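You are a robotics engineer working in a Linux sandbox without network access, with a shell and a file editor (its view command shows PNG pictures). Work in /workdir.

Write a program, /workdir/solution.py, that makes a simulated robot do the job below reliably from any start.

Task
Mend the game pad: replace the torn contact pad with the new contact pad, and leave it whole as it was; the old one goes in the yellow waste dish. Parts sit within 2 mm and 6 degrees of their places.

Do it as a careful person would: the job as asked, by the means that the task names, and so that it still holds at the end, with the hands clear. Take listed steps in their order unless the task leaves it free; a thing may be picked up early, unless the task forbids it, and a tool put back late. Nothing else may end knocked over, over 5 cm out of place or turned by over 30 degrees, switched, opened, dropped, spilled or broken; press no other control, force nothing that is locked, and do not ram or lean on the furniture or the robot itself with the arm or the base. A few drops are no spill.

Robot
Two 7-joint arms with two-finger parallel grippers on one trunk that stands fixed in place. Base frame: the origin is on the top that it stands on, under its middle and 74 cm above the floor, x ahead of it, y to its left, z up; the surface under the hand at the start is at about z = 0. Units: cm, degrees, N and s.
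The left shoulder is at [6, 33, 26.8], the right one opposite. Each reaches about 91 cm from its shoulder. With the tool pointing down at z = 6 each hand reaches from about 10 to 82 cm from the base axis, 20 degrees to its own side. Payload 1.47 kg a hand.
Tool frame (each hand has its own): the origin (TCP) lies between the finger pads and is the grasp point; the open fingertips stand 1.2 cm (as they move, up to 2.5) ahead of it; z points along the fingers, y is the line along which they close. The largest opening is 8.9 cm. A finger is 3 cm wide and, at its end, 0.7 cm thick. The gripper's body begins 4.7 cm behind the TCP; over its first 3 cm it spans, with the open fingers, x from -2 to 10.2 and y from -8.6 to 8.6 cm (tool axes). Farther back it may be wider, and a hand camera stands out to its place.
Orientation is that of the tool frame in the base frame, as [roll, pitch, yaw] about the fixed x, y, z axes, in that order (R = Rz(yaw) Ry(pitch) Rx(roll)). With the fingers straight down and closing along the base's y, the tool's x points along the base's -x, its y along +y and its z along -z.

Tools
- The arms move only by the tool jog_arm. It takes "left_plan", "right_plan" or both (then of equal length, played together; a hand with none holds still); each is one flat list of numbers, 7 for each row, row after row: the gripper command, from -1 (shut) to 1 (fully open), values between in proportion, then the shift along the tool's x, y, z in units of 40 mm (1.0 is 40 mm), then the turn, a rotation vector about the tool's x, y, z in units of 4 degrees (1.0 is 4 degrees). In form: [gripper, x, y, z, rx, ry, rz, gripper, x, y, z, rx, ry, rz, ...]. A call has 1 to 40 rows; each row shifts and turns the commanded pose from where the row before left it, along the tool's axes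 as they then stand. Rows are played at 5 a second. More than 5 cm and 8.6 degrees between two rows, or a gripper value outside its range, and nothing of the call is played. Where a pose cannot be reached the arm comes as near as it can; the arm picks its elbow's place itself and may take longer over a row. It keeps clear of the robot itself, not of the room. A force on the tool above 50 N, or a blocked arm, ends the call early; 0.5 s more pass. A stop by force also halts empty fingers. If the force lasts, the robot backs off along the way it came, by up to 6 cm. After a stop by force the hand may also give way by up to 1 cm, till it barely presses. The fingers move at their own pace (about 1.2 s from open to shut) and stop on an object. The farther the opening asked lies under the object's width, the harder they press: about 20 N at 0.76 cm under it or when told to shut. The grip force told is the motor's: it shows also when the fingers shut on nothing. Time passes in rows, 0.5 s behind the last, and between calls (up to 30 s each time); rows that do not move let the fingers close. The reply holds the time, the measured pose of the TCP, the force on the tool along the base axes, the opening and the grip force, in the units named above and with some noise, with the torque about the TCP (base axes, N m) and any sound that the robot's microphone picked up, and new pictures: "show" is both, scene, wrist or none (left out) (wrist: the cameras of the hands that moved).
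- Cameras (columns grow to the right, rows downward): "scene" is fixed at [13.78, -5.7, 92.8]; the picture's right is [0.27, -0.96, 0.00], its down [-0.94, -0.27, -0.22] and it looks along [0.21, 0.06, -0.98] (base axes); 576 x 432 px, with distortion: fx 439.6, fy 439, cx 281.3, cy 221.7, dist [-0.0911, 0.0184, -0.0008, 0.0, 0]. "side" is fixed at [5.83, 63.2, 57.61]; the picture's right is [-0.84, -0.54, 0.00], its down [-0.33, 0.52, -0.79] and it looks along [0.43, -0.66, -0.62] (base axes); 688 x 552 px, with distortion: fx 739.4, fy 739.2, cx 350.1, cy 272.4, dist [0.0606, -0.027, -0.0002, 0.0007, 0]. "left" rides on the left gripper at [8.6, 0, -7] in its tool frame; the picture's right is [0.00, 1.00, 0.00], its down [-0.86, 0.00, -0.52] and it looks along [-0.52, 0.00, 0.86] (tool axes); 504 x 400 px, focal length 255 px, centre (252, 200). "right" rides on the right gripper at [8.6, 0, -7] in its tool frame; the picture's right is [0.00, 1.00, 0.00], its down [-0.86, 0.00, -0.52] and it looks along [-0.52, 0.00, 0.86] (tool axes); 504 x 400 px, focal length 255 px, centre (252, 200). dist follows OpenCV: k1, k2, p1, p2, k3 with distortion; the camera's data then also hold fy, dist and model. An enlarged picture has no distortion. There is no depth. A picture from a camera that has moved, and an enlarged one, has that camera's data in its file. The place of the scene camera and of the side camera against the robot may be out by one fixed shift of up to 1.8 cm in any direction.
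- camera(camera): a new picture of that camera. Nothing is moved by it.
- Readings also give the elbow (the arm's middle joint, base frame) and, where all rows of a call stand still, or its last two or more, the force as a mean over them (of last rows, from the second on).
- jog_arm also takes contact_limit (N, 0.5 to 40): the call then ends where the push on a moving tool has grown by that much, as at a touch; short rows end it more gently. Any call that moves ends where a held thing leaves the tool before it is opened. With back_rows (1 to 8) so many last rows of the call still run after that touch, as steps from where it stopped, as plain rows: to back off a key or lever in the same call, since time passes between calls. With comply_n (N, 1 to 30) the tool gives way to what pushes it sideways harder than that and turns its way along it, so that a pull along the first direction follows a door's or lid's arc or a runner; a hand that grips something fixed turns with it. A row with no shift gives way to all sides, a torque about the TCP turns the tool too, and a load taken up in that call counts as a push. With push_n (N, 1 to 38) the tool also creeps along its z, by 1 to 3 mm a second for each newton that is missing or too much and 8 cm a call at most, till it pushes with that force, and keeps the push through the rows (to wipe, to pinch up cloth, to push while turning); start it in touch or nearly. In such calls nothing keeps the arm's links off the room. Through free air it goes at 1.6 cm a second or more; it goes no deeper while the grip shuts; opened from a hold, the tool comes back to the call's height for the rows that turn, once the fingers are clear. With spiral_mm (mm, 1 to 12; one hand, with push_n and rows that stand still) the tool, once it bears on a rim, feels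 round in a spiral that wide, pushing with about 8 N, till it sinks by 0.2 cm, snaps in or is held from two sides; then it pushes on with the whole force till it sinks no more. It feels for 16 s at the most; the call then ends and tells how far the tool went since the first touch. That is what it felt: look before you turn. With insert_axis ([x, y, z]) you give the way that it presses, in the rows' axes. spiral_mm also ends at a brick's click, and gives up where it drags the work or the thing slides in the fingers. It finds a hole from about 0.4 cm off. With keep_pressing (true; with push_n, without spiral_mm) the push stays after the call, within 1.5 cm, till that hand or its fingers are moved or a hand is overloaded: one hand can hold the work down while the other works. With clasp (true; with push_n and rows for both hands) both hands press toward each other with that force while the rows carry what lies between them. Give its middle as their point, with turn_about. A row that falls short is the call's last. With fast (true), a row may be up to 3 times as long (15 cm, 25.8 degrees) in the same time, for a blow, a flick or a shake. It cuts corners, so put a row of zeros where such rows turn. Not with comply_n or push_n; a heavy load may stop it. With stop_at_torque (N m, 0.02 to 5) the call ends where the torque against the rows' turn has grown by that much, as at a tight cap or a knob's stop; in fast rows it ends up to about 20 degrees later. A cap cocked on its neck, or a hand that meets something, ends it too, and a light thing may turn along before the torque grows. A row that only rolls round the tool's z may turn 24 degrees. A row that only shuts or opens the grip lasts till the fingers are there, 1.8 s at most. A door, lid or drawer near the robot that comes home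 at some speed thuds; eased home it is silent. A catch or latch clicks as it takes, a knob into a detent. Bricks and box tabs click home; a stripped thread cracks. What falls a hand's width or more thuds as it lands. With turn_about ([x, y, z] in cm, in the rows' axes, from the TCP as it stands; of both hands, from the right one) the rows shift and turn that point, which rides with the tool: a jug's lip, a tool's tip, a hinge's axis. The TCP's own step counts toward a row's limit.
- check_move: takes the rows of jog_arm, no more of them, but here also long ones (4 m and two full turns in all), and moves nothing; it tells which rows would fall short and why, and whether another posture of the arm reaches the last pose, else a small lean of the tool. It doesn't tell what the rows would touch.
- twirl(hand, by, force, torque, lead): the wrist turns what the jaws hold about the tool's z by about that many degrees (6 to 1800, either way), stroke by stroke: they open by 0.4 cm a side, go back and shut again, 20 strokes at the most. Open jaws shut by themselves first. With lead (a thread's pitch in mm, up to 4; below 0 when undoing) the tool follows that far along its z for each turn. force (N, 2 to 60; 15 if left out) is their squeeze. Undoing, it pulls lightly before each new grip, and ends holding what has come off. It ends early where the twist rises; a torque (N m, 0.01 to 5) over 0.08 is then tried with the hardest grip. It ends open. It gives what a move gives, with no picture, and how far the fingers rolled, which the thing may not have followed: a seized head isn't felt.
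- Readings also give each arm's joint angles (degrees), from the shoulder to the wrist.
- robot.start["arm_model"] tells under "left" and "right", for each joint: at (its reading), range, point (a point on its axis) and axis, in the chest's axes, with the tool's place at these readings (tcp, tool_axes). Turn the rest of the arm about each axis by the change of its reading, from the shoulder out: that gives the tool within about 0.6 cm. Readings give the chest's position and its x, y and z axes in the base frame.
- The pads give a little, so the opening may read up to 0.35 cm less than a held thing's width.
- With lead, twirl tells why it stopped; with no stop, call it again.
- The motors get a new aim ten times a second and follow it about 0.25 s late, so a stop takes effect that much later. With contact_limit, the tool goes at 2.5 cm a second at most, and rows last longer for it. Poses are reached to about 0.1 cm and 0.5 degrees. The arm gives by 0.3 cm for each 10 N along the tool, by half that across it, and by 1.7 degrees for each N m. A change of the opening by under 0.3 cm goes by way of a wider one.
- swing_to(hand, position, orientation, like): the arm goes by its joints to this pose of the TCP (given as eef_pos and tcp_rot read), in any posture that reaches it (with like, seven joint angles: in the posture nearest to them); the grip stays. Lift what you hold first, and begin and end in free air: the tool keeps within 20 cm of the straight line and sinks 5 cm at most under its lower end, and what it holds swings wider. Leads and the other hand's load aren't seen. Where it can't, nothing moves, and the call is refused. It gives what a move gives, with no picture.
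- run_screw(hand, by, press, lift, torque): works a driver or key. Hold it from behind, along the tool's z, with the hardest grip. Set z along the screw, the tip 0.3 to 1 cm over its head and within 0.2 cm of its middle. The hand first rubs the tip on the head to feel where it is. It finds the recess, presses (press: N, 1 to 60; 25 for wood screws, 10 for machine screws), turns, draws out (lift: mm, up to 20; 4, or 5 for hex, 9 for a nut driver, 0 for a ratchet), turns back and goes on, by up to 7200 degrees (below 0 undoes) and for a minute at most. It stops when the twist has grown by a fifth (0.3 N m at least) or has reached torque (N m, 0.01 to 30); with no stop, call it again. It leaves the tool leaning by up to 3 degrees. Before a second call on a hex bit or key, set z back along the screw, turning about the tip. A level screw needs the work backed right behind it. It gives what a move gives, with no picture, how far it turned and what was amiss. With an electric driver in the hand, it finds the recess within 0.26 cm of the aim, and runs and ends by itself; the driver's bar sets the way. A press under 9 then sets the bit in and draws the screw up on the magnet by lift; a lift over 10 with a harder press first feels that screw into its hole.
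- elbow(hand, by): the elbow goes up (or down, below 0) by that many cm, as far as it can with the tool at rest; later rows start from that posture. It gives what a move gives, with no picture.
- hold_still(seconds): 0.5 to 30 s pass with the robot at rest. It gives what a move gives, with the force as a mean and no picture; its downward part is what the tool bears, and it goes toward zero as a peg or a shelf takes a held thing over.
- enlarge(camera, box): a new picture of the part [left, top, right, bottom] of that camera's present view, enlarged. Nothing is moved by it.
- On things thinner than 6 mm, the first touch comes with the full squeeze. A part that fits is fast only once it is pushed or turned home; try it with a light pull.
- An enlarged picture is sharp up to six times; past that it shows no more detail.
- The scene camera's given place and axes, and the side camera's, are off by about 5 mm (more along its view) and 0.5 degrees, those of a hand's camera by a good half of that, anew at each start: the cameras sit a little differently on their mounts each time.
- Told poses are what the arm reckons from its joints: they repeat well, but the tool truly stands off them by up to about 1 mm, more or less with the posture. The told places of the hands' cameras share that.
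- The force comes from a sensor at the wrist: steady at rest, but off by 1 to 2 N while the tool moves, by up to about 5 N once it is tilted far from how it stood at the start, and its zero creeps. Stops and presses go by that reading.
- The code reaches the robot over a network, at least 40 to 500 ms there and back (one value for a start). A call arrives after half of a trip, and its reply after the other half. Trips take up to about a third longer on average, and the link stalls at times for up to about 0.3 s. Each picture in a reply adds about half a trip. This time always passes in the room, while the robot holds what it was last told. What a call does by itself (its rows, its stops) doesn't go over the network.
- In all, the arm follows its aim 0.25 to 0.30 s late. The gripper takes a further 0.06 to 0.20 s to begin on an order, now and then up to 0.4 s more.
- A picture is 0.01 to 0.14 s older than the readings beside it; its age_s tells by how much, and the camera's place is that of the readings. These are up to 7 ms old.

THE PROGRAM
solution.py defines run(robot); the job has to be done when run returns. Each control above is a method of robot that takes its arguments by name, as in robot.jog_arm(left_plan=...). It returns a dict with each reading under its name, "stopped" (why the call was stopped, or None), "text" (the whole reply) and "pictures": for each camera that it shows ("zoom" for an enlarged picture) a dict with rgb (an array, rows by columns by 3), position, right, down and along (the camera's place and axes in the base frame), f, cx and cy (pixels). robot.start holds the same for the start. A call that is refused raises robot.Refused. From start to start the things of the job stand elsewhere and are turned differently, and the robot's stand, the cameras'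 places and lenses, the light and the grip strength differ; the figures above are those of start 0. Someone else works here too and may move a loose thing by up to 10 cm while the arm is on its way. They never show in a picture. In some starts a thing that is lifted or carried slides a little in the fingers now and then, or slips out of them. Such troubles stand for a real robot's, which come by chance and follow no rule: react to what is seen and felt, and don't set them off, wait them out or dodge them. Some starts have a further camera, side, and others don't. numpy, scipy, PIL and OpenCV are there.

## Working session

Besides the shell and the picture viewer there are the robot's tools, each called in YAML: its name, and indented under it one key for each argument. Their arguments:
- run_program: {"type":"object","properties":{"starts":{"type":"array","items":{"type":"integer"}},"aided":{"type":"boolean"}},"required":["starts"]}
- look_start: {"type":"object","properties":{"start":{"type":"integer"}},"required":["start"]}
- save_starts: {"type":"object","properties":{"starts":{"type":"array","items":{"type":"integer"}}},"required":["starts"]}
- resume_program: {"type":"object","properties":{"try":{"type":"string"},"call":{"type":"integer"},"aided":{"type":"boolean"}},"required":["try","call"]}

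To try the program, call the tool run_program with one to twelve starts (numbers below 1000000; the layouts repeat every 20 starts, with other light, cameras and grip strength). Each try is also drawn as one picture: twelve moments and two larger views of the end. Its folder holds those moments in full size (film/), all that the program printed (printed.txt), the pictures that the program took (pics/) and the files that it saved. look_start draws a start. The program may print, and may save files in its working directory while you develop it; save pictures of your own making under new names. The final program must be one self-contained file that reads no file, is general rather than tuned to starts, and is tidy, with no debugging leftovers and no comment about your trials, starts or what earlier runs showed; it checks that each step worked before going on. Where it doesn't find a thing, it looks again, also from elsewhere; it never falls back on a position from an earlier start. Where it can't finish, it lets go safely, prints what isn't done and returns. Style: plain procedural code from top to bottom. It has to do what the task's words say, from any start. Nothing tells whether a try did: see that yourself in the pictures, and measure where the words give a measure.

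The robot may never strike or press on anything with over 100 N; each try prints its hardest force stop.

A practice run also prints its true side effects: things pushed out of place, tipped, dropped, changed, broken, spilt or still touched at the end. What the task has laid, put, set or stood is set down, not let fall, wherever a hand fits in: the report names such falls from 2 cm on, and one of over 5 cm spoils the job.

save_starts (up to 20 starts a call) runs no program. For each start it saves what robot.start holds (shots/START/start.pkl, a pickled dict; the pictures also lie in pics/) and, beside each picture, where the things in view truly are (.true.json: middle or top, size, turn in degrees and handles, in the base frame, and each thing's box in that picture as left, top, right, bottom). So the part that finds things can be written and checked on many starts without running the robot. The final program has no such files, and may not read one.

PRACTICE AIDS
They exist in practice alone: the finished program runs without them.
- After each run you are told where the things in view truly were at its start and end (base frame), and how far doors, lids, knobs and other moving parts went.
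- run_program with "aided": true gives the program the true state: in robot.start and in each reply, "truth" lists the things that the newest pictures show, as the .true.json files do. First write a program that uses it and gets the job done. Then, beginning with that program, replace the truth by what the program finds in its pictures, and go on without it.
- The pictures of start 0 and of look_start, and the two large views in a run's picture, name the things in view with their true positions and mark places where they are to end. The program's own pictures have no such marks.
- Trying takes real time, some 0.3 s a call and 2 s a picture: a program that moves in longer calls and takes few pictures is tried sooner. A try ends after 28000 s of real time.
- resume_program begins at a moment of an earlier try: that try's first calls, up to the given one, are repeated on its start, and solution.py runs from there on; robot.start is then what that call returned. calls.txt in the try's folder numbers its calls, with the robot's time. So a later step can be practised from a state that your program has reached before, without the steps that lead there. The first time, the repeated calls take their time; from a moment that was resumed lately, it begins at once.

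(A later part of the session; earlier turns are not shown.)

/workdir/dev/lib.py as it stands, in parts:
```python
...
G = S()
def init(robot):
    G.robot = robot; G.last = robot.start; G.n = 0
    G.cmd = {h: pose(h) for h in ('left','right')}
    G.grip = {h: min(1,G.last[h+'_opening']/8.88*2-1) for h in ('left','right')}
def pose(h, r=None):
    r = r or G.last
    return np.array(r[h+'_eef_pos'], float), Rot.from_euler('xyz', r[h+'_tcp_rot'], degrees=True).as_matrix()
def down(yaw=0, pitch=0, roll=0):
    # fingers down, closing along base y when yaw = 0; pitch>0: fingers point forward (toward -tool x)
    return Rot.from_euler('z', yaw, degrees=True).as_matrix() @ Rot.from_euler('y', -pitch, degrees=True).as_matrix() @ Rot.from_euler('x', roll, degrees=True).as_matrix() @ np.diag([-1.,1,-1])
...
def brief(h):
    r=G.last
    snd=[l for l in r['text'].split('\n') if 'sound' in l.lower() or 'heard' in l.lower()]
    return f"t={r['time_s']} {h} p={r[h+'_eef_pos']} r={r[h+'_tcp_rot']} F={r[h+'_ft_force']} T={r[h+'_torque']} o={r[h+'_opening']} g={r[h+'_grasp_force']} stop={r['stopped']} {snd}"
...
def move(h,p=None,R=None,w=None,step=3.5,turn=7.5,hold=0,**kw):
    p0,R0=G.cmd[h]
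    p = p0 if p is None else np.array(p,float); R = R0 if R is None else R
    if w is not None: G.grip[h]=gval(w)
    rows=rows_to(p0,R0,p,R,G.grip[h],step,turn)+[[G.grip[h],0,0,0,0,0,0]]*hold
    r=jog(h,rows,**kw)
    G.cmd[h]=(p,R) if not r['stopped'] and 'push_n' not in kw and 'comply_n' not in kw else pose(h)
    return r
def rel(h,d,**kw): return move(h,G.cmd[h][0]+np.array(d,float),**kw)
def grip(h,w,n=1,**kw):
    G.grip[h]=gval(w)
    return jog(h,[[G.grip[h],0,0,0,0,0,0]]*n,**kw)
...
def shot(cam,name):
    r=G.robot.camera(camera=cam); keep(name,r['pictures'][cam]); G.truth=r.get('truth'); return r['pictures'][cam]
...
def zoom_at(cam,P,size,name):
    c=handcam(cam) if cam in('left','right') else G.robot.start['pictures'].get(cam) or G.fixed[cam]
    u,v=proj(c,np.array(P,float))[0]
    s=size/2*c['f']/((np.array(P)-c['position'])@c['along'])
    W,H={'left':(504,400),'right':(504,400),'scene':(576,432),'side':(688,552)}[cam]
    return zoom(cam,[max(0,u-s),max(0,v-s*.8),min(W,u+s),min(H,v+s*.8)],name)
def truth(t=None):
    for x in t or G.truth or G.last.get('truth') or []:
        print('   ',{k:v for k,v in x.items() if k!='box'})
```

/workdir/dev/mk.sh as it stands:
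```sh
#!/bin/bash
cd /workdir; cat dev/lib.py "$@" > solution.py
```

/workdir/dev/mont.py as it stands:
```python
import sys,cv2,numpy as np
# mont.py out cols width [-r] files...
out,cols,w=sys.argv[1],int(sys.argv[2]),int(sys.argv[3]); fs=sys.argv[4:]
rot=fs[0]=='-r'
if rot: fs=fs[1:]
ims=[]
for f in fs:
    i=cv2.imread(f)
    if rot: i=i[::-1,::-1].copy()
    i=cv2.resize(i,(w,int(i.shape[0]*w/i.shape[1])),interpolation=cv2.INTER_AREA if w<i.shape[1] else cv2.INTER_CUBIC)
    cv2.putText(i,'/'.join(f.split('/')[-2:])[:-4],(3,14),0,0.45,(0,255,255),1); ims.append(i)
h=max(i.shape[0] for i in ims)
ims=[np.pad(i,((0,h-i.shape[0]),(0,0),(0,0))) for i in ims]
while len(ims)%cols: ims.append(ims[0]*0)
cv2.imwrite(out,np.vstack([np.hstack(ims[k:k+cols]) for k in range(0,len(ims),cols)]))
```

View /workdir/pics/m.png

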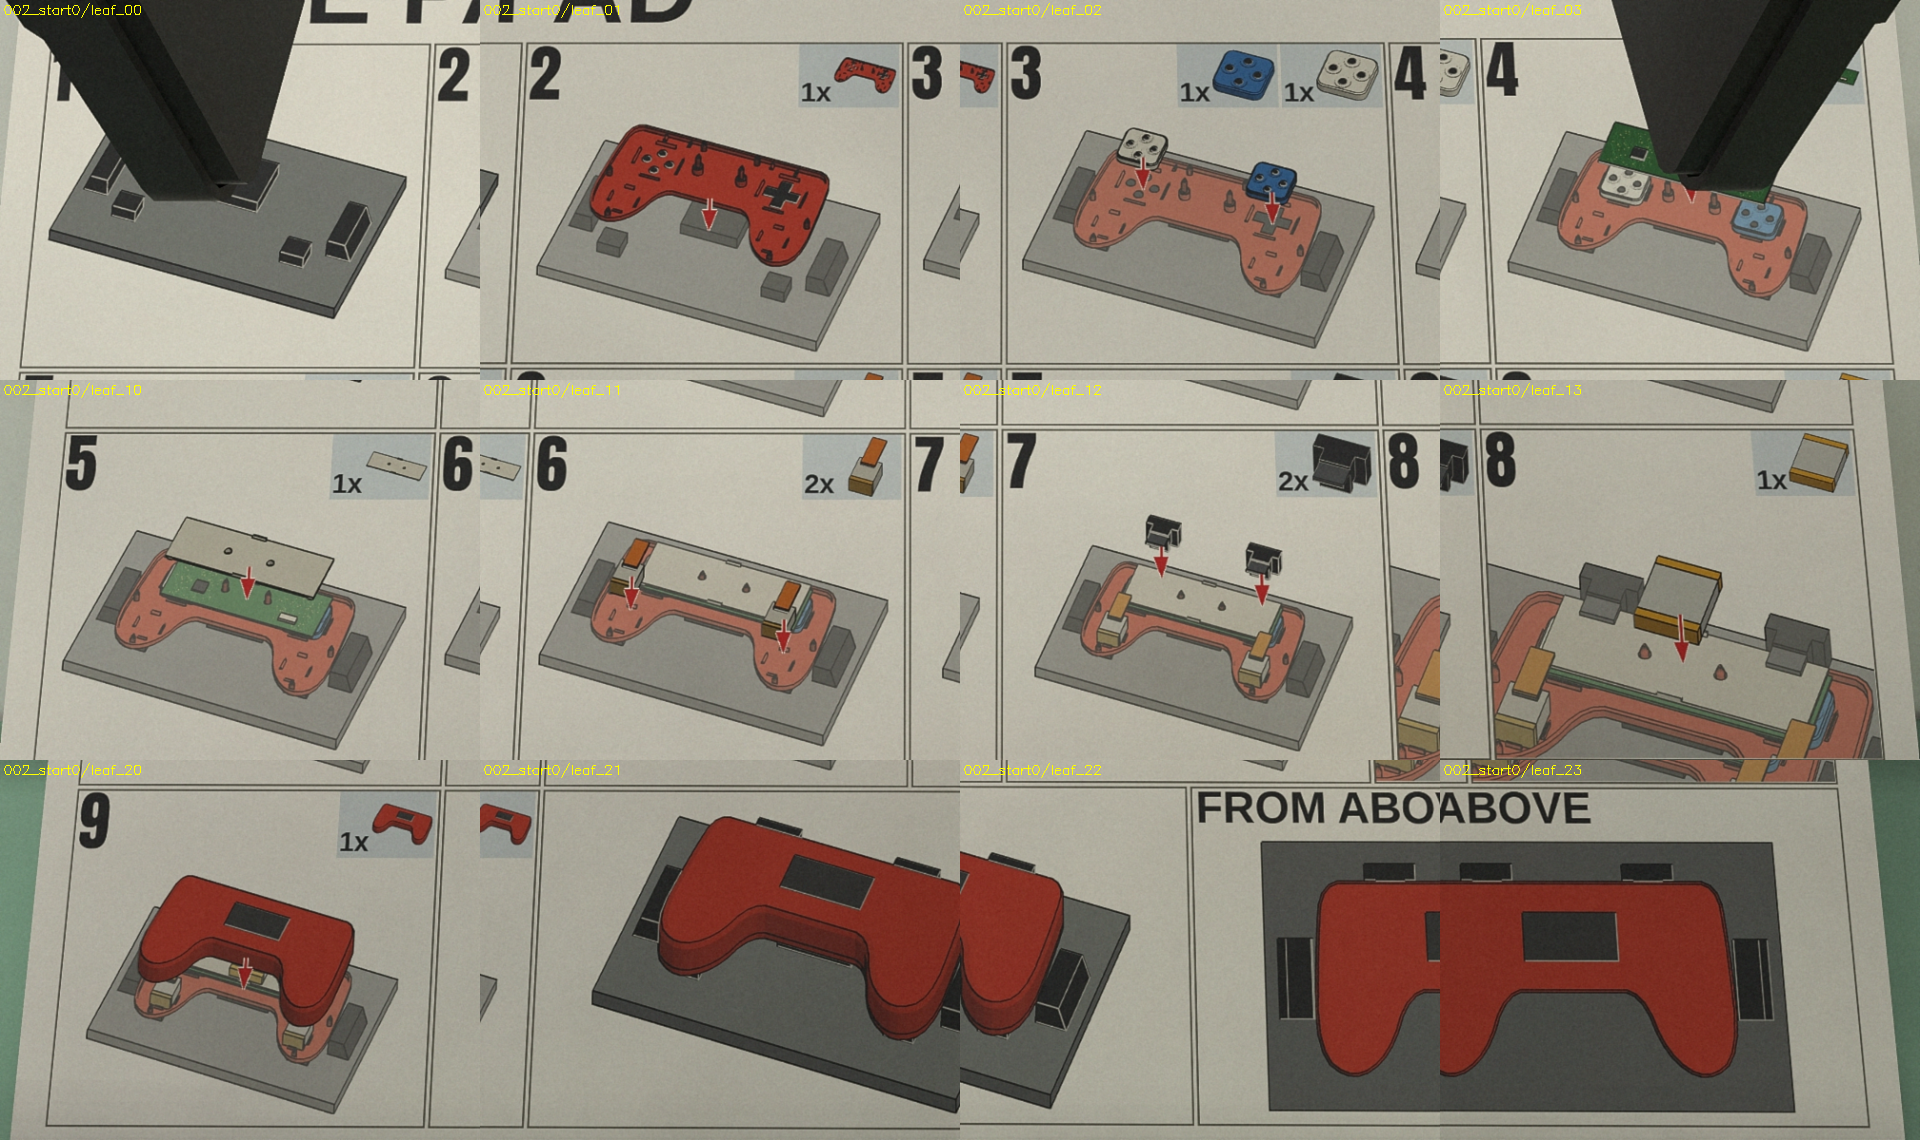

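```bash
cd /workdir; cat > dev/off.py <<'E'
import numpy as np, cv2, pickle, json, glob
def load(f): return pickle.load(open(f,'rb'))
def ray(pic,uv):
    uv=np.atleast_2d(np.array(uv,float))
    K=np.array([[pic['f'],0,pic['cx']],[0,pic.get('fy',pic['f']),pic['cy']],[0,0,1]])
    n=cv2.undistortPoints(uv[:,None],K,np.array(pic.get('dist',np.zeros(5)),float))[:,0]
    return n[:,:1]*pic['right']+n[:,1:]*pic['down']+pic['along']
def onz(pic,uv,z=0):
    d=ray(pic,uv); return pic['position']+d*((z-pic['position'][2])/d[:,2])[:,None]
def proj(pic,P):
    d=np.array(P,float)-pic['position']
    x=d@pic['right']/(d@pic['along']); y=d@pic['down']/(d@pic['along'])
    if 'dist' in pic:
        k1,k2,p1,p2,k3=pic['dist']; r2=x*x+y*y; s=1+k1*r2+k2*r2**2+k3*r2**3
        x,y=x*s+2*p1*x*y+p2*(r2+2*x*x), y*s+p1*(r2+2*y*y)+2*p2*x*y
    return np.stack([pic['cx']+pic['f']*x,pic['cy']+pic.get('fy',pic['f'])*y],-1)
def ortho(pic,x0,x1,y0,y1,z,res):
    # picture: up = +x, left = +y
    xs=np.arange(x1,x0,-1/res); ys=np.arange(y1,y0,-1/res)
    X,Y=np.meshgrid(xs,ys,indexing='ij')
    uv=proj(pic,np.stack([X,Y,np.full_like(X,z)],-1)).astype(np.float32)
    return cv2.remap(pic['rgb'],uv[...,0],uv[...,1],cv2.INTER_CUBIC)
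def grid(im,x0,x1,y0,y1,res,step=1):
    im=im.copy()
    for x in np.arange(np.ceil(x0/step)*step,x1,step):
        r=int(round((x1-x)*res)); cv2.line(im,(0,r),(10,r),(0,255,255),1); cv2.putText(im,f'{x:g}',(12,r+4),0,.4,(0,255,255),1)
        for y in np.arange(np.ceil(y0/step)*step,y1,step):
            c=int(round((y1-y)*res)); cv2.circle(im,(c,r),1,(0,255,255),-1)
    for y in np.arange(np.ceil(y0/step)*step,y1,step):
        c=int(round((y1-y)*res)); cv2.line(im,(c,0),(c,10),(0,255,255),1); cv2.putText(im,f'{y:g}',(c-8,22),0,.4,(0,255,255),1)
    return im
def save(f,rgb): cv2.imwrite(f,np.ascontiguousarray(rgb[:,:,::-1]))
E
cat > /tmp/a.py <<'E'
import sys; sys.path.insert(0,'/workdir/dev')
from off import *
ims=[]
for s in range(20):
    d=load(f'/workdir/shots/{s}/start.pkl')
    print(s,d['left_eef_pos'],d['left_tcp_rot'],d['left_joint angles'],'|',d['right_eef_pos'],d['right_joint angles'],d['right_elbow'], list(d['pictures']))
    im=ortho(d['pictures']['scene'],-20,90,-70,60,0,3.5)
    ims.append(grid(im,-20,90,-70,60,3.5,10))
save('/workdir/pics/m.png',np.vstack([np.hstack([ims[k] for k in r]) for r in ([0,3,6,7],[8,13,16,17],[1,4,10,19])]))
E
python3 /tmp/a.py
```

```text
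0 [36.07, 15.25, 31.53] [-180.0, 0.0, -180.0] [65.4, -29.2, -27.2, 126.5, -13.1, 80.1, -136.5] | [43.33, -16.31, 24.76] [83.2, -21.6, -52.7, 126.1, -18.4, 68.4, -140.5] [9.21, -41.2, 55.2] ['scene', 'right', 'left', 'side']
1 [39.31, 24.48, 27.94] [179.9, 0.2, -180.0] [79.8, -45.3, -48.3, 131.4, -32.5, 83.6, -134.5] | [38.09, -8.99, 34.28] [45.9, -15.2, -7.8, 113.7, -2.0, 81.5, -141.3] [4.7, -35.4, 56.4] ['scene', 'right', 'left', 'side']
2 [38.87, 25.15, 32.82] [180.0, 0.1, -180.0] [57.8, -34.4, -32.7, 125.8, -17.9, 84.4, -148.3] | [43.08, -16.8, 25.81] [82.8, -23.3, -51.9, 125.4, -19.3, 70.6, -140.1] [9.0, -42.1, 55.01] ['scene', 'right', 'left', 'side']
3 [40.34, 22.73, 26.65] [180.0, 0.0, -179.9] [81.0, -40.4, -50.3, 131.2, -30.6, 79.1, -135.1] | [45.57, -8.11, 24.58] [26.4, -1.1, 5.7, 115.3, 0.1, 65.8, -148.0] [9.9, -30.5, 56.21] ['scene', 'right', 'left', 'side']
4 [42.35, 32.48, 25.61] [-180.0, 0.0, -180.0] [-55.6, -33.7, 46.7, 132.5, 24.9, 73.6, 158.4] | [39.02, -3.31, 32.09] [38.0, -6.9, 3.6, 109.2, 0.5, 77.7, -138.4] [7.09, -31.7, 56.5] ['scene', 'right', 'left', 'side']
5 [37.18, 27.61, 33.36] [-179.9, 0.1, 180.0] [79.6, -52.4, -42.8, 126.0, -32.8, 96.3, -133.9] | [44.66, -11.98, 28.32] [41.5, -7.6, -12.3, 115.9, -1.7, 71.4, -150.2] [7.71, -33.0, 56.49] ['scene', 'right', 'left', 'side']
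6 [39.95, 23.24, 33.6] [179.9, 0.0, 180.0] [36.1, -25.4, -15.7, 122.6, -6.8, 82.1, -157.2] | [35.67, -16.27, 32.47] [60.1, -30.1, -23.5, 126.4, -11.7, 81.7, -138.8] [2.59, -43.2, 54.59] ['scene', 'right', 'left', 'side']
7 [36.77, 13.37, 34.86] [179.9, 0.0, -179.9] [61.1, -23.9, -22.4, 118.5, -9.0, 84.0, -138.5] | [40.26, -22.95, 29.63] [77.0, -38.4, -45.9, 127.5, -26.8, 82.1, -138.0] [6.29, -48.8, 52.02] ['scene', 'right', 'left', 'side']
8 [45.53, 27.8, 26.76] [179.9, -0.1, 179.9] [66.9, -25.3, -50.9, 125.0, -20.4, 72.8, -155.0] | [38.67, -5.81, 33.13] [35.7, -10.5, 3.7, 111.1, 0.6, 79.4, -140.9] [5.69, -32.81, 56.61] ['scene', 'right', 'left', 'side']
9 [41.15, 21.2, 32.64] [180.0, 0.1, 180.0] [37.4, -22.0, -15.4, 121.7, -5.8, 79.6, -155.8] | [37.0, -12.74, 32.04] [63.0, -23.7, -24.3, 122.7, -9.7, 79.2, -137.8] [4.6, -40.62, 55.6] ['scene', 'right', 'left', 'side']
10 [34.53, 18.47, 34.8] [180.0, 0.0, -180.0] [69.0, -36.7, -29.1, 124.8, -16.9, 88.4, -134.6] | [45.1, -10.4, 26.02] [25.6, -4.6, 4.3, 116.7, 0.4, 67.9, -150.3] [8.4, -31.4, 56.4] ['scene', 'right', 'left', 'side']
11 [34.03, 19.36, 34.97] [180.0, 0.0, 180.0] [62.7, -36.8, -25.3, 125.7, -14.8, 88.4, -137.6] | [38.06, -9.22, 31.25] [48.5, -15.9, -10.4, 119.2, -2.9, 76.5, -140.9] [4.7, -35.91, 56.4] ['scene', 'right', 'left', 'side']
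12 [39.94, 23.32, 30.94] [-179.8, 0.1, -180.0] [81.8, -42.5, -47.3, 125.6, -29.8, 86.5, -134.9] | [38.39, -7.79, 34.89] [43.6, -13.2, -4.9, 110.9, -1.1, 82.2, -141.1] [5.21, -34.4, 56.49] ['scene', 'right', 'left', 'side']
13 [33.99, 19.38, 34.1] [180.0, 0.0, 180.0] [62.7, -37.2, -25.5, 127.4, -15.1, 87.2, -137.4] | [45.83, -6.51, 24.63] [28.1, 1.0, 5.6, 112.8, -0.1, 66.3, -146.4] [10.81, -29.81, 55.99] ['scene', 'right', 'left', 'side']
14 [40.35, 22.66, 28.44] [180.0, 0.1, -179.9] [81.4, -40.6, -49.1, 128.6, -29.8, 81.8, -135.2] | [38.69, -6.29, 29.25] [37.8, -11.0, 1.4, 118.0, 0.2, 72.9, -140.9] [5.59, -33.18, 56.6] ['scene', 'right', 'left', 'side']
15 [43.65, 24.7, 29.36] [179.9, 0.0, -180.0] [72.1, -29.7, -48.3, 123.4, -22.3, 78.3, -147.4] | [43.83, -14.91, 25.76] [83.4, -18.2, -52.1, 123.0, -15.3, 69.2, -141.6] [9.41, -39.51, 55.61] ['scene', 'right', 'left', 'side']
16 [36.41, 14.37, 34.59] [180.0, -0.1, -179.7] [65.3, -26.8, -26.0, 120.2, -11.4, 84.4, -136.8] | [43.29, -16.42, 26.12] [83.0, -22.4, -51.8, 124.5, -18.5, 70.7, -140.3] [9.1, -41.59, 55.09] ['scene', 'right', 'left', 'side']
17 [38.44, 25.8, 35.22] [-180.0, 0.0, 179.9] [71.6, -40.9, -39.3, 121.5, -24.6, 92.2, -141.3] | [37.54, -11.18, 29.75] [47.4, -19.0, -11.0, 124.3, -3.7, 74.4, -142.0] [3.6, -37.09, 56.19] ['scene', 'right', 'left', 'side']
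18 [41.53, 20.42, 28.85] [180.0, 0.0, 180.0] [38.2, -20.6, -16.0, 126.7, -5.8, 73.3, -155.2] | [36.63, -13.84, 34.95] [59.4, -24.7, -21.3, 119.0, -8.8, 84.2, -139.3] [3.7, -40.69, 55.51] ['scene', 'right', 'left', 'side']
19 [46.03, 38.6, 31.19] [-180.0, 0.1, 179.9] [-56.2, -20.4, 40.9, 118.1, 13.5, 77.8, 159.9] | [45.54, -8.24, 25.55] [26.4, -1.6, 5.6, 114.2, 0.2, 67.4, -148.1] [9.7, -30.61, 56.18] ['scene', 'right', 'left', 'side']
```

View /workdir/pics/m.png

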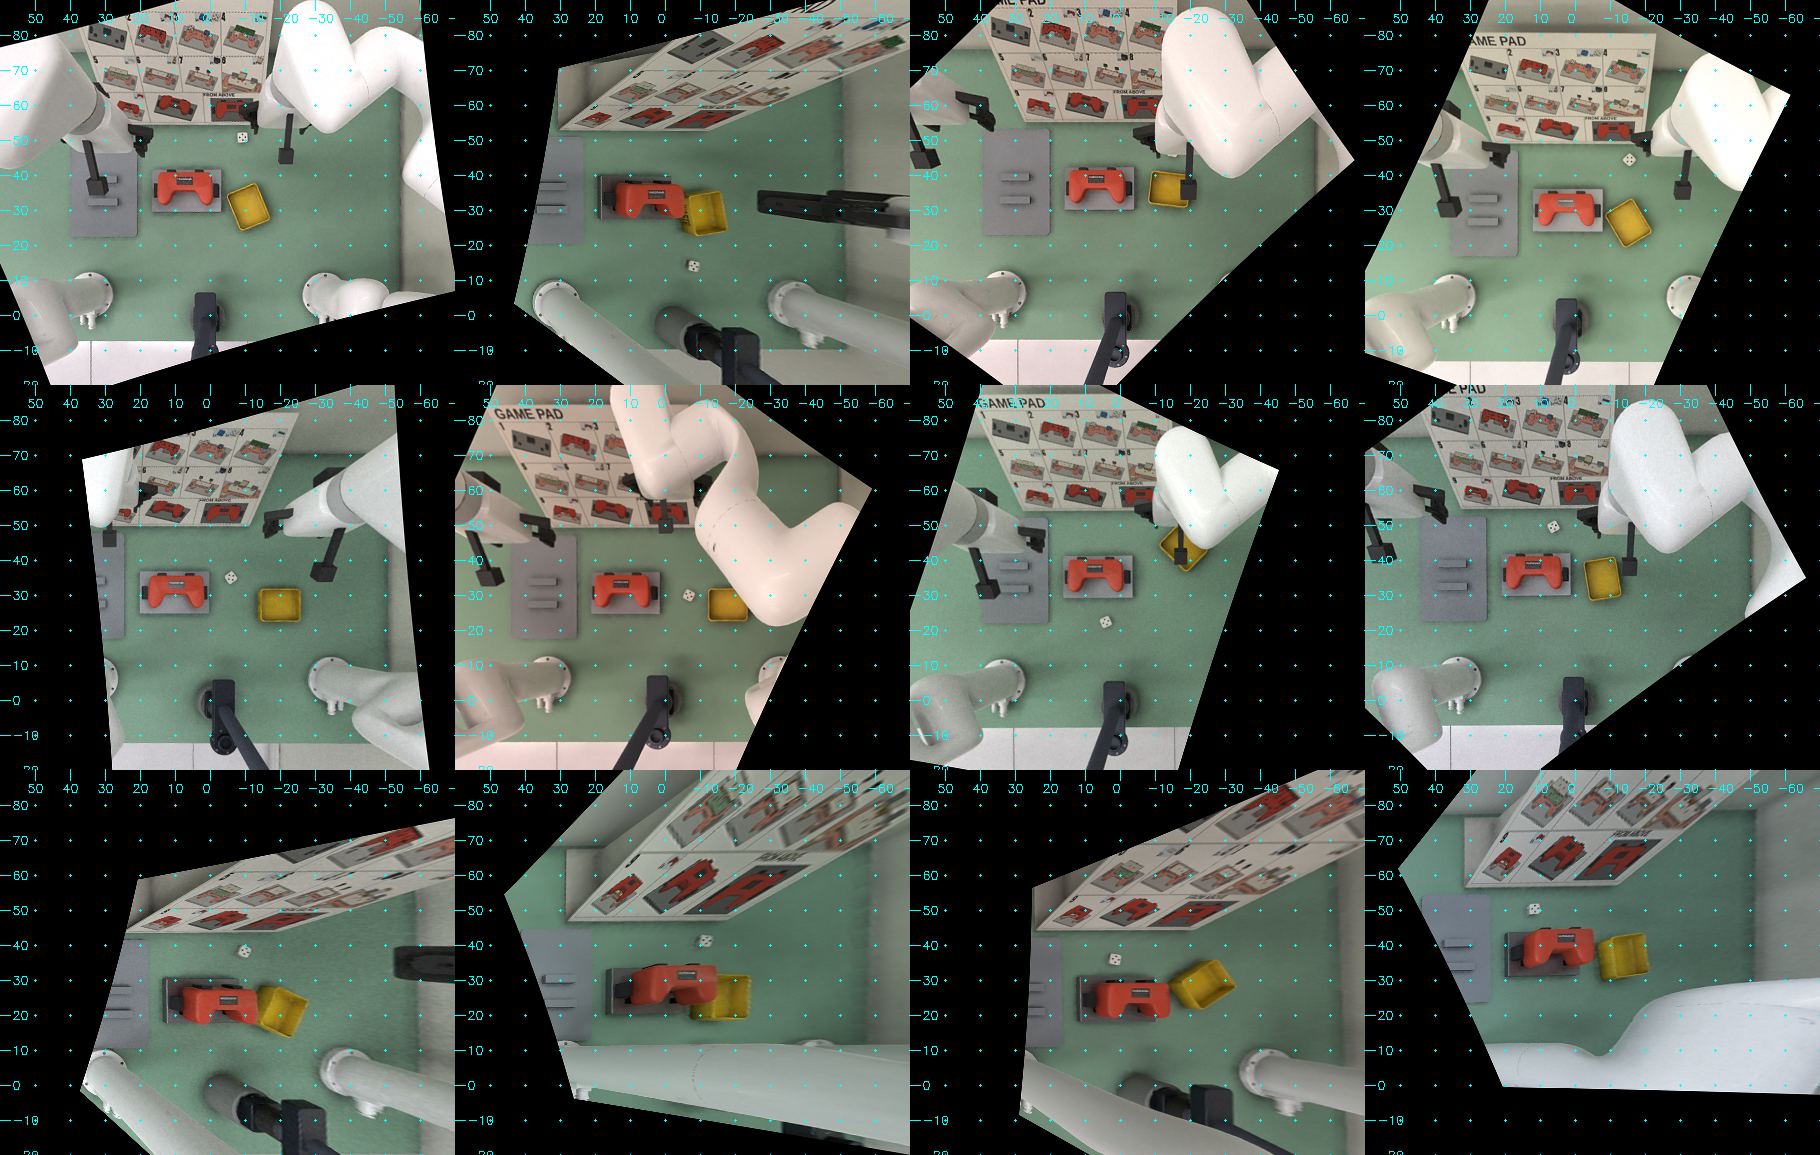

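```bash
cd /workdir; cat >> dev/lib.py <<'E'
def tip(w): return 1.2+np.sqrt(5.5**2-(3.5465-(8.88-w)/2)**2)-4.204
def rpy(R): return [float(x) for x in Rot.from_matrix(R).as_euler('xyz',degrees=True)]
def swing(h,p,R,like):
    G.last=G.robot.swing_to(hand=h,position=[float(x) for x in p],orientation=rpy(R),like=like)
    G.cmd[h]=pose(h); print(brief(h),G.last[h+'_joint angles'],G.last[h+'_elbow'])
def look(P,yaw,dist=18,pitch=0,**kw):
    R=down(yaw,pitch)
    p=np.array(P)-dist*(R@[-.517,0,.856])-R@[8.6,0,-7]
    return move('left',p,R,**kw)
E
cat > dev/e2.py <<'E'
def run(robot):
    init(robot)
    swing('right',[32,-33,36],down(0),[0,-35,0,130,0,80,-180])
    swing('left',[33,15,25],down(0),[35,-20,0,125,0,75,-145])
    C=np.array([35.2,6,3.5])
    look(C,0,25,-31); shot('left','top'); zoom_at('left',C,20,'top_z')
    look(C,0,22,10); zoom_at('left',C,20,'near_z')
    look(C,90,22,0); zoom_at('left',C,16,'y90_z'); print(G.last['text'])
    look(C,180,24,0); zoom_at('left',C,20,'y180_z'); print(G.last['text'])
    look(C+[2,20,-3],90,25,0); shot('left','mat'); 
    move('left',[28,22,6],down(90),w=0,hold=6)
    r=rel('left',[0,0,-4],contact_limit=4,step=.3); print(r['text'])
    rel('left',[0,0,2],w=5,hold=5)
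    r=rel('left',[0,0,-3],contact_limit=4,step=.3); print(r['text'])
    rel('left',[0,0,10],w=7)
    move('left',[37.1,6,12])
    shot('left','pre')
E
dev/mk.sh dev/e2.py
```

```text
(no output)
```

run_program:
  starts: [0]
  aided: true

```text
start 0: the program ran to its end; ended at 36 s after 20 calls; force stops 0; side effects: none; picture: runs/003_start0/film.png
truly, at the start (base frame, cm): new contact pad middle [50.4, -9.7, 0.3], turned -86.0 degrees; game pad front shell middle [35.2, 6.0, 2.9], turned -90.0 degrees; shoulder key middle [39.1, 9.8, 3.1], turned -90.0 degrees; shoulder key middle [39.1, 2.2, 3.1], turned -90.0 degrees; game pad rear shell middle [35.2, 6.0, 3.7], turned -90.0 degrees; yellow waste dish top [30.5, -11.3, 0.4], turned 22.0 degrees; waste dish middle [30.5, -11.3, 1.2], turned 22.0 degrees; game pad leaflet middle [63.6, 6.0, 13.3], turned -90.0 degrees; parts mat middle [37.2, 29.5, 0.6], turned -90.0 degrees
truly, at the end (base frame, cm): new contact pad middle [50.4, -9.7, 0.3], turned -86.0 degrees; game pad front shell middle [35.2, 6.0, 2.9], turned -90.0 degrees; shoulder key middle [39.1, 9.8, 3.1], turned -90.0 degrees; shoulder key middle [39.1, 2.2, 3.1], turned -90.0 degrees; game pad rear shell middle [35.2, 6.0, 3.7], turned -90.0 degrees; yellow waste dish top [30.5, -11.3, 0.4], turned 22.0 degrees; waste dish middle [30.5, -11.3, 1.2], turned 22.0 degrees; game pad leaflet middle [63.6, 6.0, 13.3], turned -90.0 degrees; parts mat middle [37.2, 29.5, 0.6], turned -90.0 degrees
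t_force: [-0.2, -0.6, 0.8]
left_torque: [0.04, -0.04, 0.0]
left_opening: 0.0
left_grasp_force: 16.4
left_joint angles: [41.6, -16.6, -19.7, 173.9, -14.1, 22.2, -54.0]
left_elbow: [4.49, 36.7, 56.32]
right_eef_pos: [41.42, -22.45, 28.35]
right_tcp_rot: [177.7, -1.3, -179.4]
right_ft_force: [0.2, 0.1, 0.1]
right_torque: [-0.02, 0.03, 0.01]
right_opening: 8.88
right_grasp_force: 0.1
right_joint angles: [58.5, -26.3, -36.2, 127.8, -13.1, 74.7, -151.8]
right_elbow: [3.8, -42.5, 54.9]
left joints allow a turn about the tool's z of: [160.0, -260.0]
chest position: [-0.0, -0.01, 26.81]
chest axes: [[1.0, 0.0, 0.0], [0.0, 1.0, 0.0], [0.0, 0.0, 1.0]]
hardest press of base, trunk or arm so far: 61 N
stops so far: 1
stopped in row 13 (left hand): the force on the tool changed by as much as was asked; the commanded pose now lies on the row's line, as far along as the tool got
t=29.3 left p=[28.02, 21.98, 4.83] r=[-179.9, 0.0, -90.1] F=[0.1, -0.2, 0.0] T=[0.04, 0.01, 0.0] o=5.04 g=0.1 stop=None []
t=32.0 left p=[28.03, 21.93, 2.67] r=[-179.9, 0.0, -90.1] F=[-0.3, -0.4, 1.1] T=[0.06, 0.02, -0.01] o=5.04 g=0.6 stop=stopped in row 9 (left hand): the force on the tool changed by as much as was asked; the commanded pose now lies on the row's line, as far along as the tool got []
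time_s: 32.0
left_eef_pos: [28.03, 21.93, 2.67]
left_tcp_rot: [-179.9, 0.0, -90.1]
left_ft_force: [-0.3, -0.4, 1.1]
left_torque: [0.06, 0.02, -0.01]
left_opening: 5.04
left_grasp_force: 0.6
left_joint angles: [41.5, -15.8, -19.4, 173.7, -14.2, 21.8, -54.1]
left_elbow: [4.8, 36.39, 56.29]
right_eef_pos: [41.42, -22.45, 28.35]
right_tcp_rot: [177.7, -1.3, -179.4]
right_ft_force: [0.1, 0.2, -0.3]
right_torque: [-0.03, 0.02, -0.01]
right_opening: 8.88
right_grasp_force: 0.0
right_joint angles: [58.5, -26.3, -36.2, 127.8, -13.0, 74.7, -151.8]
right_elbow: [3.8, -42.5, 54.9]
left joints allow a turn about the tool's z of: [160.0, -260.0]
chest position: [-0.0, -0.01, 26.81]
chest axes: [[1.0, 0.0, 0.0], [0.0, 1.0, 0.0], [0.0, 0.0, 1.0]]
hardest press of base, trunk or arm so far: 61 N
stops so far: 1
stopped in row 9 (left hand): the force on the tool changed by as much as was asked; the commanded pose now lies on the row's line, as far along as the tool got
t=33.4 left p=[28.02, 21.92, 12.67] r=[-179.7, -0.1, -90.1] F=[0.0, -0.5, 0.3] T=[0.06, -0.01, 0.0] o=7.05 g=0.1 stop=None []
t=35.5 left p=[37.18, 6.03, 12.02] r=[-180.0, 0.1, -90.1] F=[-0.1, -0.1, -0.2] T=[0.01, -0.01, 0.0] o=7.05 g=0.1 stop=None []
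```

```bash
cd /workdir; grep '^t=' runs/003_start0/printed.txt; grep -i 'joint\|elbow' runs/003_start0/printed.txt | grep left; cd runs/003_start0; python3 ../../dev/mont.py ../../pics/m.png 3 640 top_z.png near_z.png y90_z.png y180_z.png mat.png pre.png
```

```text
t=2.4 right p=[41.42, -22.44, 28.37] r=[177.7, -1.3, -179.4] F=[0.0, 0.3, 0.1] T=[-0.05, 0.01, -0.01] o=8.88 g=0.0 stop=stopped (right hand): the arm was blocked (forearm on something outside); the commanded pose is now the measured one [] [58.5, -26.3, -36.2, 127.8, -13.0, 74.7, -151.8] [3.8, -42.5, 54.9]
t=3.8 left p=[33.05, 15.0, 25.01] r=[179.9, -0.1, 179.8] F=[0.0, 0.0, 0.2] T=[0.0, 0.0, 0.0] o=8.88 g=0.1 stop=None [] [50.0, -30.4, -13.9, 140.5, -7.4, 69.4, -139.6] [0.29, 41.79, 54.7]
t=5.8 left p=[38.95, 5.93, 18.11] r=[179.8, -30.9, -180.0] F=[0.1, -0.1, -0.2] T=[0.0, 0.01, 0.0] o=8.88 g=0.0 stop=None []
t=9.0 left p=[30.4, 5.92, 14.69] r=[-179.8, 10.2, -179.6] F=[-0.2, 0.1, -0.2] T=[-0.01, -0.02, 0.0] o=8.88 g=0.1 stop=None []
t=13.0 left p=[35.17, 3.15, 15.35] r=[-179.7, 0.0, -90.0] F=[0.1, 0.1, 0.1] T=[-0.01, 0.01, 0.0] o=8.88 g=0.0 stop=None []
t=16.7 left p=[39.0, 5.92, 17.03] r=[179.9, -0.3, 0.1] F=[-0.2, 0.0, 0.2] T=[0.0, -0.03, 0.01] o=8.88 g=0.0 stop=None []
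t=20.5 left p=[37.19, 21.67, 14.79] r=[-179.7, -0.4, -89.9] F=[-0.1, -0.1, 0.0] T=[0.01, -0.01, 0.01] o=8.88 g=0.1 stop=None []
t=23.9 left p=[27.99, 21.96, 5.88] r=[-179.9, -0.3, -89.7] F=[0.2, -0.1, 0.2] T=[0.01, 0.03, 0.0] o=0.0 g=16.0 stop=None []
t=27.3 left p=[27.94, 21.95, 2.83] r=[-179.9, -0.3, -89.7] F=[-0.2, -0.6, 0.8] T=[0.04, -0.04, 0.0] o=0.0 g=16.4 stop=stopped in row 13 (left hand): the force on the tool changed by as much as was asked; the commanded pose now lies on the row's line, as far along as the tool got []
t=29.3 left p=[28.02, 21.98, 4.83] r=[-179.9, 0.0, -90.1] F=[0.1, -0.2, 0.0] T=[0.04, 0.01, 0.0] o=5.04 g=0.1 stop=None []
t=32.0 left p=[28.03, 21.93, 2.67] r=[-179.9, 0.0, -90.1] F=[-0.3, -0.4, 1.1] T=[0.06, 0.02, -0.01] o=5.04 g=0.6 stop=stopped in row 9 (left hand): the force on the tool changed by as much as was asked; the commanded pose now lies on the row's line, as far along as the tool got []
t=33.4 left p=[28.02, 21.92, 12.67] r=[-179.7, -0.1, -90.1] F=[0.0, -0.5, 0.3] T=[0.06, -0.01, 0.0] o=7.05 g=0.1 stop=None []
t=35.5 left p=[37.18, 6.03, 12.02] r=[-180.0, 0.1, -90.1] F=[-0.1, -0.1, -0.2] T=[0.01, -0.01, 0.0] o=7.05 g=0.1 stop=None []
left_joint angles: [47.7, -4.4, -1.9, 135.1, -0.5, 49.1, -43.9]
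left_elbow: [8.12, 30.89, 56.39]
left joints allow a turn about the tool's z of: [130.0, -220.0]
left_joint angles: [39.8, -4.2, -0.4, 131.8, -0.1, 52.1, 39.6]
left_elbow: [8.42, 31.12, 56.4]
left joints allow a turn about the tool's z of: [210.0, -130.0]
left_joint angles: [41.6, -16.6, -19.7, 173.9, -14.1, 22.2, -54.0]
left_elbow: [4.49, 36.7, 56.32]
left joints allow a turn about the tool's z of: [160.0, -260.0]
left_joint angles: [41.5, -15.8, -19.4, 173.7, -14.2, 21.8, -54.1]
left_elbow: [4.8, 36.39, 56.29]
left joints allow a turn about the tool's z of: [160.0, -260.0]
```

View /workdir/pics/m.png

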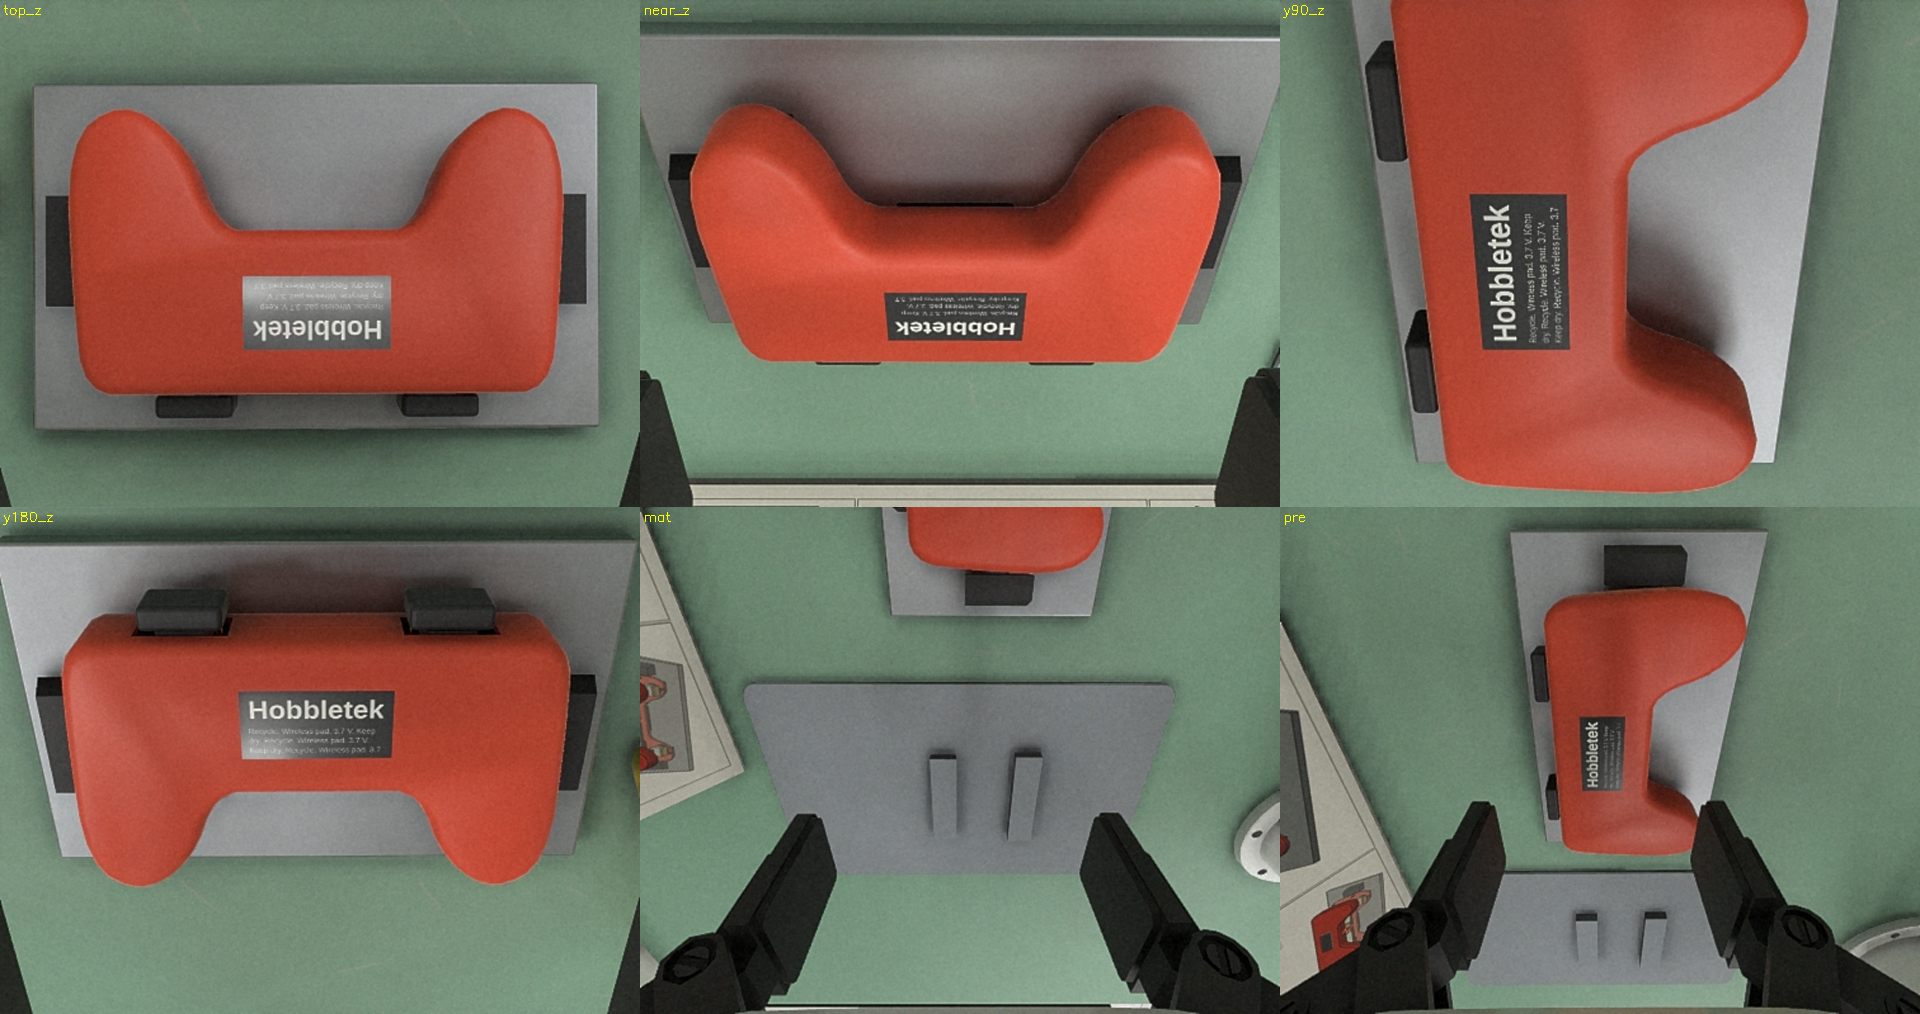

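```bash
cd /workdir; cat > dev/e3.py <<'E'
def run(robot):
    init(robot)
    G.cmd['left']=(np.array([37.1,6,12]),down(90))
    move('left',[37.1,6,5.4],w=6.5,step=1.5,contact_limit=5)
    shot('left','g0')
    grip('left',4,n=6)
    print(G.last['text'])
    shot('left','g1')
    for i in range(8):
        rel('left',[0,0,.2],hold=2)
    shot('left','g2')
    rel('left',[0,0,5],step=1)
    shot('left','g3'); truth()
    G.fixed={'side':robot.camera(camera='side')['pictures']['side']}
    zoom_at('side',[36,6,6],22,'g3s'); truth()
E
dev/mk.sh dev/e3.py; cat runs/003_start0/calls.txt | tail -3
```

```text
18 33.4 s jog_arm
19 35.5 s jog_arm
20 35.9 s camera
```

resume_program:
  try: "runs/003_start0"
  call: 20
  aided: true

```text
start 0: the program ran to its end; ended at 59 s after 17 calls; force stops 0; side effects: gp rear is still touched; picture: runs/004_start0/film.png
truly, at the start (base frame, cm): new contact pad middle [50.4, -9.7, 0.3], turned -86.0 degrees; game pad front shell middle [35.2, 6.0, 2.9], turned -90.0 degrees; shoulder key middle [39.1, 9.8, 3.1], turned -90.0 degrees; shoulder key middle [39.1, 2.2, 3.1], turned -90.0 degrees; game pad rear shell middle [35.2, 6.0, 3.7], turned -90.0 degrees; yellow waste dish top [30.5, -11.3, 0.4], turned 22.0 degrees; waste dish middle [30.5, -11.3, 1.2], turned 22.0 degrees; game pad leaflet middle [63.6, 6.0, 13.3], turned -90.0 degrees; parts mat middle [37.2, 29.5, 0.6], turned -90.0 degrees
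truly, at the end (base frame, cm): new contact pad middle [50.4, -9.7, 0.3], turned -86.0 degrees; arrow key rubber middle [37.0, 1.6, 2.5], turned -90.0 degrees; game pad board middle [37.0, 6.0, 3.1], turned -90.0 degrees; game pad front shell middle [35.2, 6.0, 2.9], turned -90.0 degrees; inner frame middle [37.0, 6.0, 3.4], turned -90.0 degrees; rumble motor middle [33.8, 11.3, 3.0], turned -90.0 degrees; rumble motor middle [33.8, 0.7, 3.0], turned -90.0 degrees; shoulder key middle [39.1, 9.8, 3.1], turned -90.0 degrees; shoulder key middle [39.1, 2.2, 3.1], turned -90.0 degrees; game pad rear shell middle [35.3, 6.1, 10.3], turned -90.0 degrees; torn contact pad middle [37.0, 10.4, 2.5], turned -90.0 degrees; yellow waste dish top [30.5, -11.3, 0.4], turned 22.0 degrees; waste dish middle [30.5, -11.3, 1.2], turned 22.0 degrees; game pad leaflet middle [63.6, 6.0, 13.3], turned -90.0 degrees; parts mat middle [37.2, 29.5, 0.6], turned -90.0 degrees
: 'game pad rear shell', 'centre': [35.3, 6.1, 10.2], 'size': [15.0, 8.7, 2.1], 'yaw': -90.0, 'tilt': 0, 'foot_top_z': [9.1, 11.3]}
    {'name': 'yellow waste dish', 'top': [30.5, -11.3, 0.4], 'size': [10.0, 8.0], 'yaw': 22.0}
    {'name': 'waste dish', 'centre': [30.5, -11.3, 1.2], 'size': [11.0, 9.0, 2.4], 'yaw': 22.0, 'tilt': 0, 'foot_top_z': [0.0, 2.4]}
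    {'name': 'game pad leaflet', 'centre': [63.6, 6.0, 13.3], 'size': [42.0, 19.3, 26.5], 'yaw': -90.0, 'tilt': 0, 'foot_top_z': [0.0, 26.5]}
    {'name': 'parts mat', 'centre': [37.2, 29.5, 0.6], 'size': [19.0, 30.0, 1.2], 'yaw': -90.0, 'tilt': 0, 'foot_top_z': [0.0, 1.2]}
    {'name': 'new contact pad', 'centre': [50.4, -9.7, 0.3], 'size': [2.8, 2.8, 0.6], 'yaw': -86.0, 'tilt': 0, 'foot_top_z': [0.0, 0.6]}
    {'name': 'game pad board', 'centre': [37.0, 6.0, 3.1], 'size': [11.0, 3.6, 0.4], 'yaw': -90.0, 'tilt': 0, 'foot_top_z': [2.9, 3.3]}
    {'name': 'game pad front shell', 'centre': [35.2, 6.0, 2.9], 'size': [15.0, 8.7, 2.4], 'yaw': -90.0, 'tilt': 0, 'foot_top_z': [1.8, 4.1]}
    {'name': 'inner frame', 'centre': [37.0, 6.0, 3.4], 'size': [10.8, 3.6, 0.7], 'yaw': -90.0, 'tilt': 0, 'foot_top_z': [3.1, 3.7]}
    {'name': 'rumble motor', 'centre': [33.8, 11.3, 3.0], 'size': [1.6, 3.7, 1.5], 'yaw': -90.0, 'tilt': 0, 'foot_top_z': [2.2, 3.7]}
    {'name': 'rumble motor', 'centre': [33.8, 0.7, 3.0], 'size': [1.6, 3.7, 1.5], 'yaw': -90.0, 'tilt': 0, 'foot_top_z': [2.2, 3.7]}
    {'name': 'shoulder key', 'centre': [39.1, 9.8, 3.1], 'size': [2.4, 2.3, 1.8], 'yaw': -90.0, 'tilt': 0, 'foot_top_z': [2.2, 4.0]}
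    {'name': 'shoulder key', 'centre': [39.1, 2.2, 3.1], 'size': [2.4, 2.3, 1.8], 'yaw': -90.0, 'tilt': 0, 'foot_top_z': [2.2, 4.0]}
    {'name': 'game pad rear shell', 'centre': [35.3, 6.1, 10.3], 'size': [15.0, 8.7, 2.1], 'yaw': -90.0, 'tilt': 0, 'foot_top_z': [9.2, 11.4]}
    {'name': 'torn contact pad', 'centre': [37.0, 10.4, 2.5], 'size': [2.8, 2.8, 0.6], 'yaw': -90.0, 'tilt': 0, 'foot_top_z': [2.2, 2.8]}
    {'name': 'yellow waste dish', 'top': [30.5, -11.3, 0.4], 'size': [10.0, 8.0], 'yaw': 22.0}
    {'name': 'waste dish', 'centre': [30.5, -11.3, 1.2], 'size': [11.0, 9.0, 2.4], 'yaw': 22.0, 'tilt': 0, 'foot_top_z': [0.0, 2.4]}
    {'name': 'game pad leaflet', 'centre': [63.6, 6.0, 13.3], 'size': [42.0, 19.3, 26.5], 'yaw': -90.0, 'tilt': 0, 'foot_top_z': [0.0, 26.5]}
    {'name': 'parts mat', 'centre': [37.2, 29.5, 0.6], 'size': [19.0, 30.0, 1.2], 'yaw': -90.0, 'tilt': 0, 'foot_top_z': [0.0, 1.2]}
```

```bash
cd /workdir; grep '^t=' runs/004_start0/printed.txt; cat runs/004_start0/calls.txt | tail -20; cd runs/004_start0; python3 ../../dev/mont.py ../../pics/m.png 3 640 g0.png g1.png g2.png g3.png g3s.png
```

```text
t=39.6 left p=[37.16, 6.03, 5.44] r=[-179.9, 0.0, -90.1] F=[0.1, -0.1, 0.4] T=[0.02, 0.02, 0.01] o=6.57 g=0.0 stop=None []
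t=42.6 left p=[37.01, 6.0, 5.46] r=[179.9, 0.0, -90.0] F=[-3.8, -0.5, 1.7] T=[0.01, 0.06, 0.02] o=5.01 g=20.1 stop=None []
t=44.5 left p=[37.01, 6.0, 5.46] r=[179.9, 0.0, -90.0] F=[-2.3, -2.0, -3.1] T=[-0.04, 0.03, 0.03] o=5.01 g=19.5 stop=None []
t=46.0 left p=[37.13, 6.04, 5.82] r=[-180.0, 0.0, -89.8] F=[-2.1, -0.8, 0.0] T=[0.03, 0.09, 0.1] o=5.01 g=19.7 stop=None ['heard: pop']
t=47.5 left p=[37.15, 6.04, 6.05] r=[-179.9, 0.0, -89.9] F=[-0.2, -0.4, -0.3] T=[0.04, -0.04, 0.0] o=5.01 g=19.6 stop=None []
t=49.0 left p=[37.14, 6.02, 6.23] r=[-179.9, 0.0, -89.9] F=[0.3, 0.0, -0.2] T=[0.0, 0.04, 0.01] o=5.01 g=20.4 stop=None []
t=50.5 left p=[37.14, 6.04, 6.43] r=[-179.9, 0.0, -89.9] F=[-0.1, -0.4, 0.0] T=[0.06, -0.03, 0.0] o=5.01 g=19.9 stop=None []
t=52.0 left p=[37.15, 6.03, 6.6] r=[-179.9, 0.0, -89.9] F=[0.0, -0.3, -0.5] T=[0.04, -0.01, 0.0] o=5.01 g=20.1 stop=None []
t=53.4 left p=[37.14, 6.05, 6.8] r=[-179.9, 0.0, -89.9] F=[0.1, -0.1, -0.1] T=[0.02, 0.01, -0.01] o=5.01 g=20.0 stop=None []
t=54.9 left p=[37.13, 6.04, 7.08] r=[-179.9, 0.0, -89.9] F=[0.1, -0.2, -0.5] T=[0.04, 0.02, -0.01] o=5.01 g=19.8 stop=None []
t=57.4 left p=[37.16, 6.08, 12.01] r=[-179.9, 0.0, -89.9] F=[-0.2, -0.3, -0.5] T=[0.04, -0.05, 0.0] o=5.01 g=19.6 stop=None []
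18 33.4 s jog_arm
19 35.5 s jog_arm
20 35.9 s camera
21 39.6 s jog_arm
22 39.9 s camera
23 42.6 s jog_arm
24 42.9 s camera
25 44.5 s jog_arm
26 46.0 s jog_arm
27 47.5 s jog_arm
28 49.0 s jog_arm
29 50.5 s jog_arm
30 52.0 s jog_arm
31 53.4 s jog_arm
32 54.9 s jog_arm
33 55.2 s camera
34 57.4 s jog_arm
35 57.7 s camera
36 58.2 s camera
37 58.7 s enlarge
```

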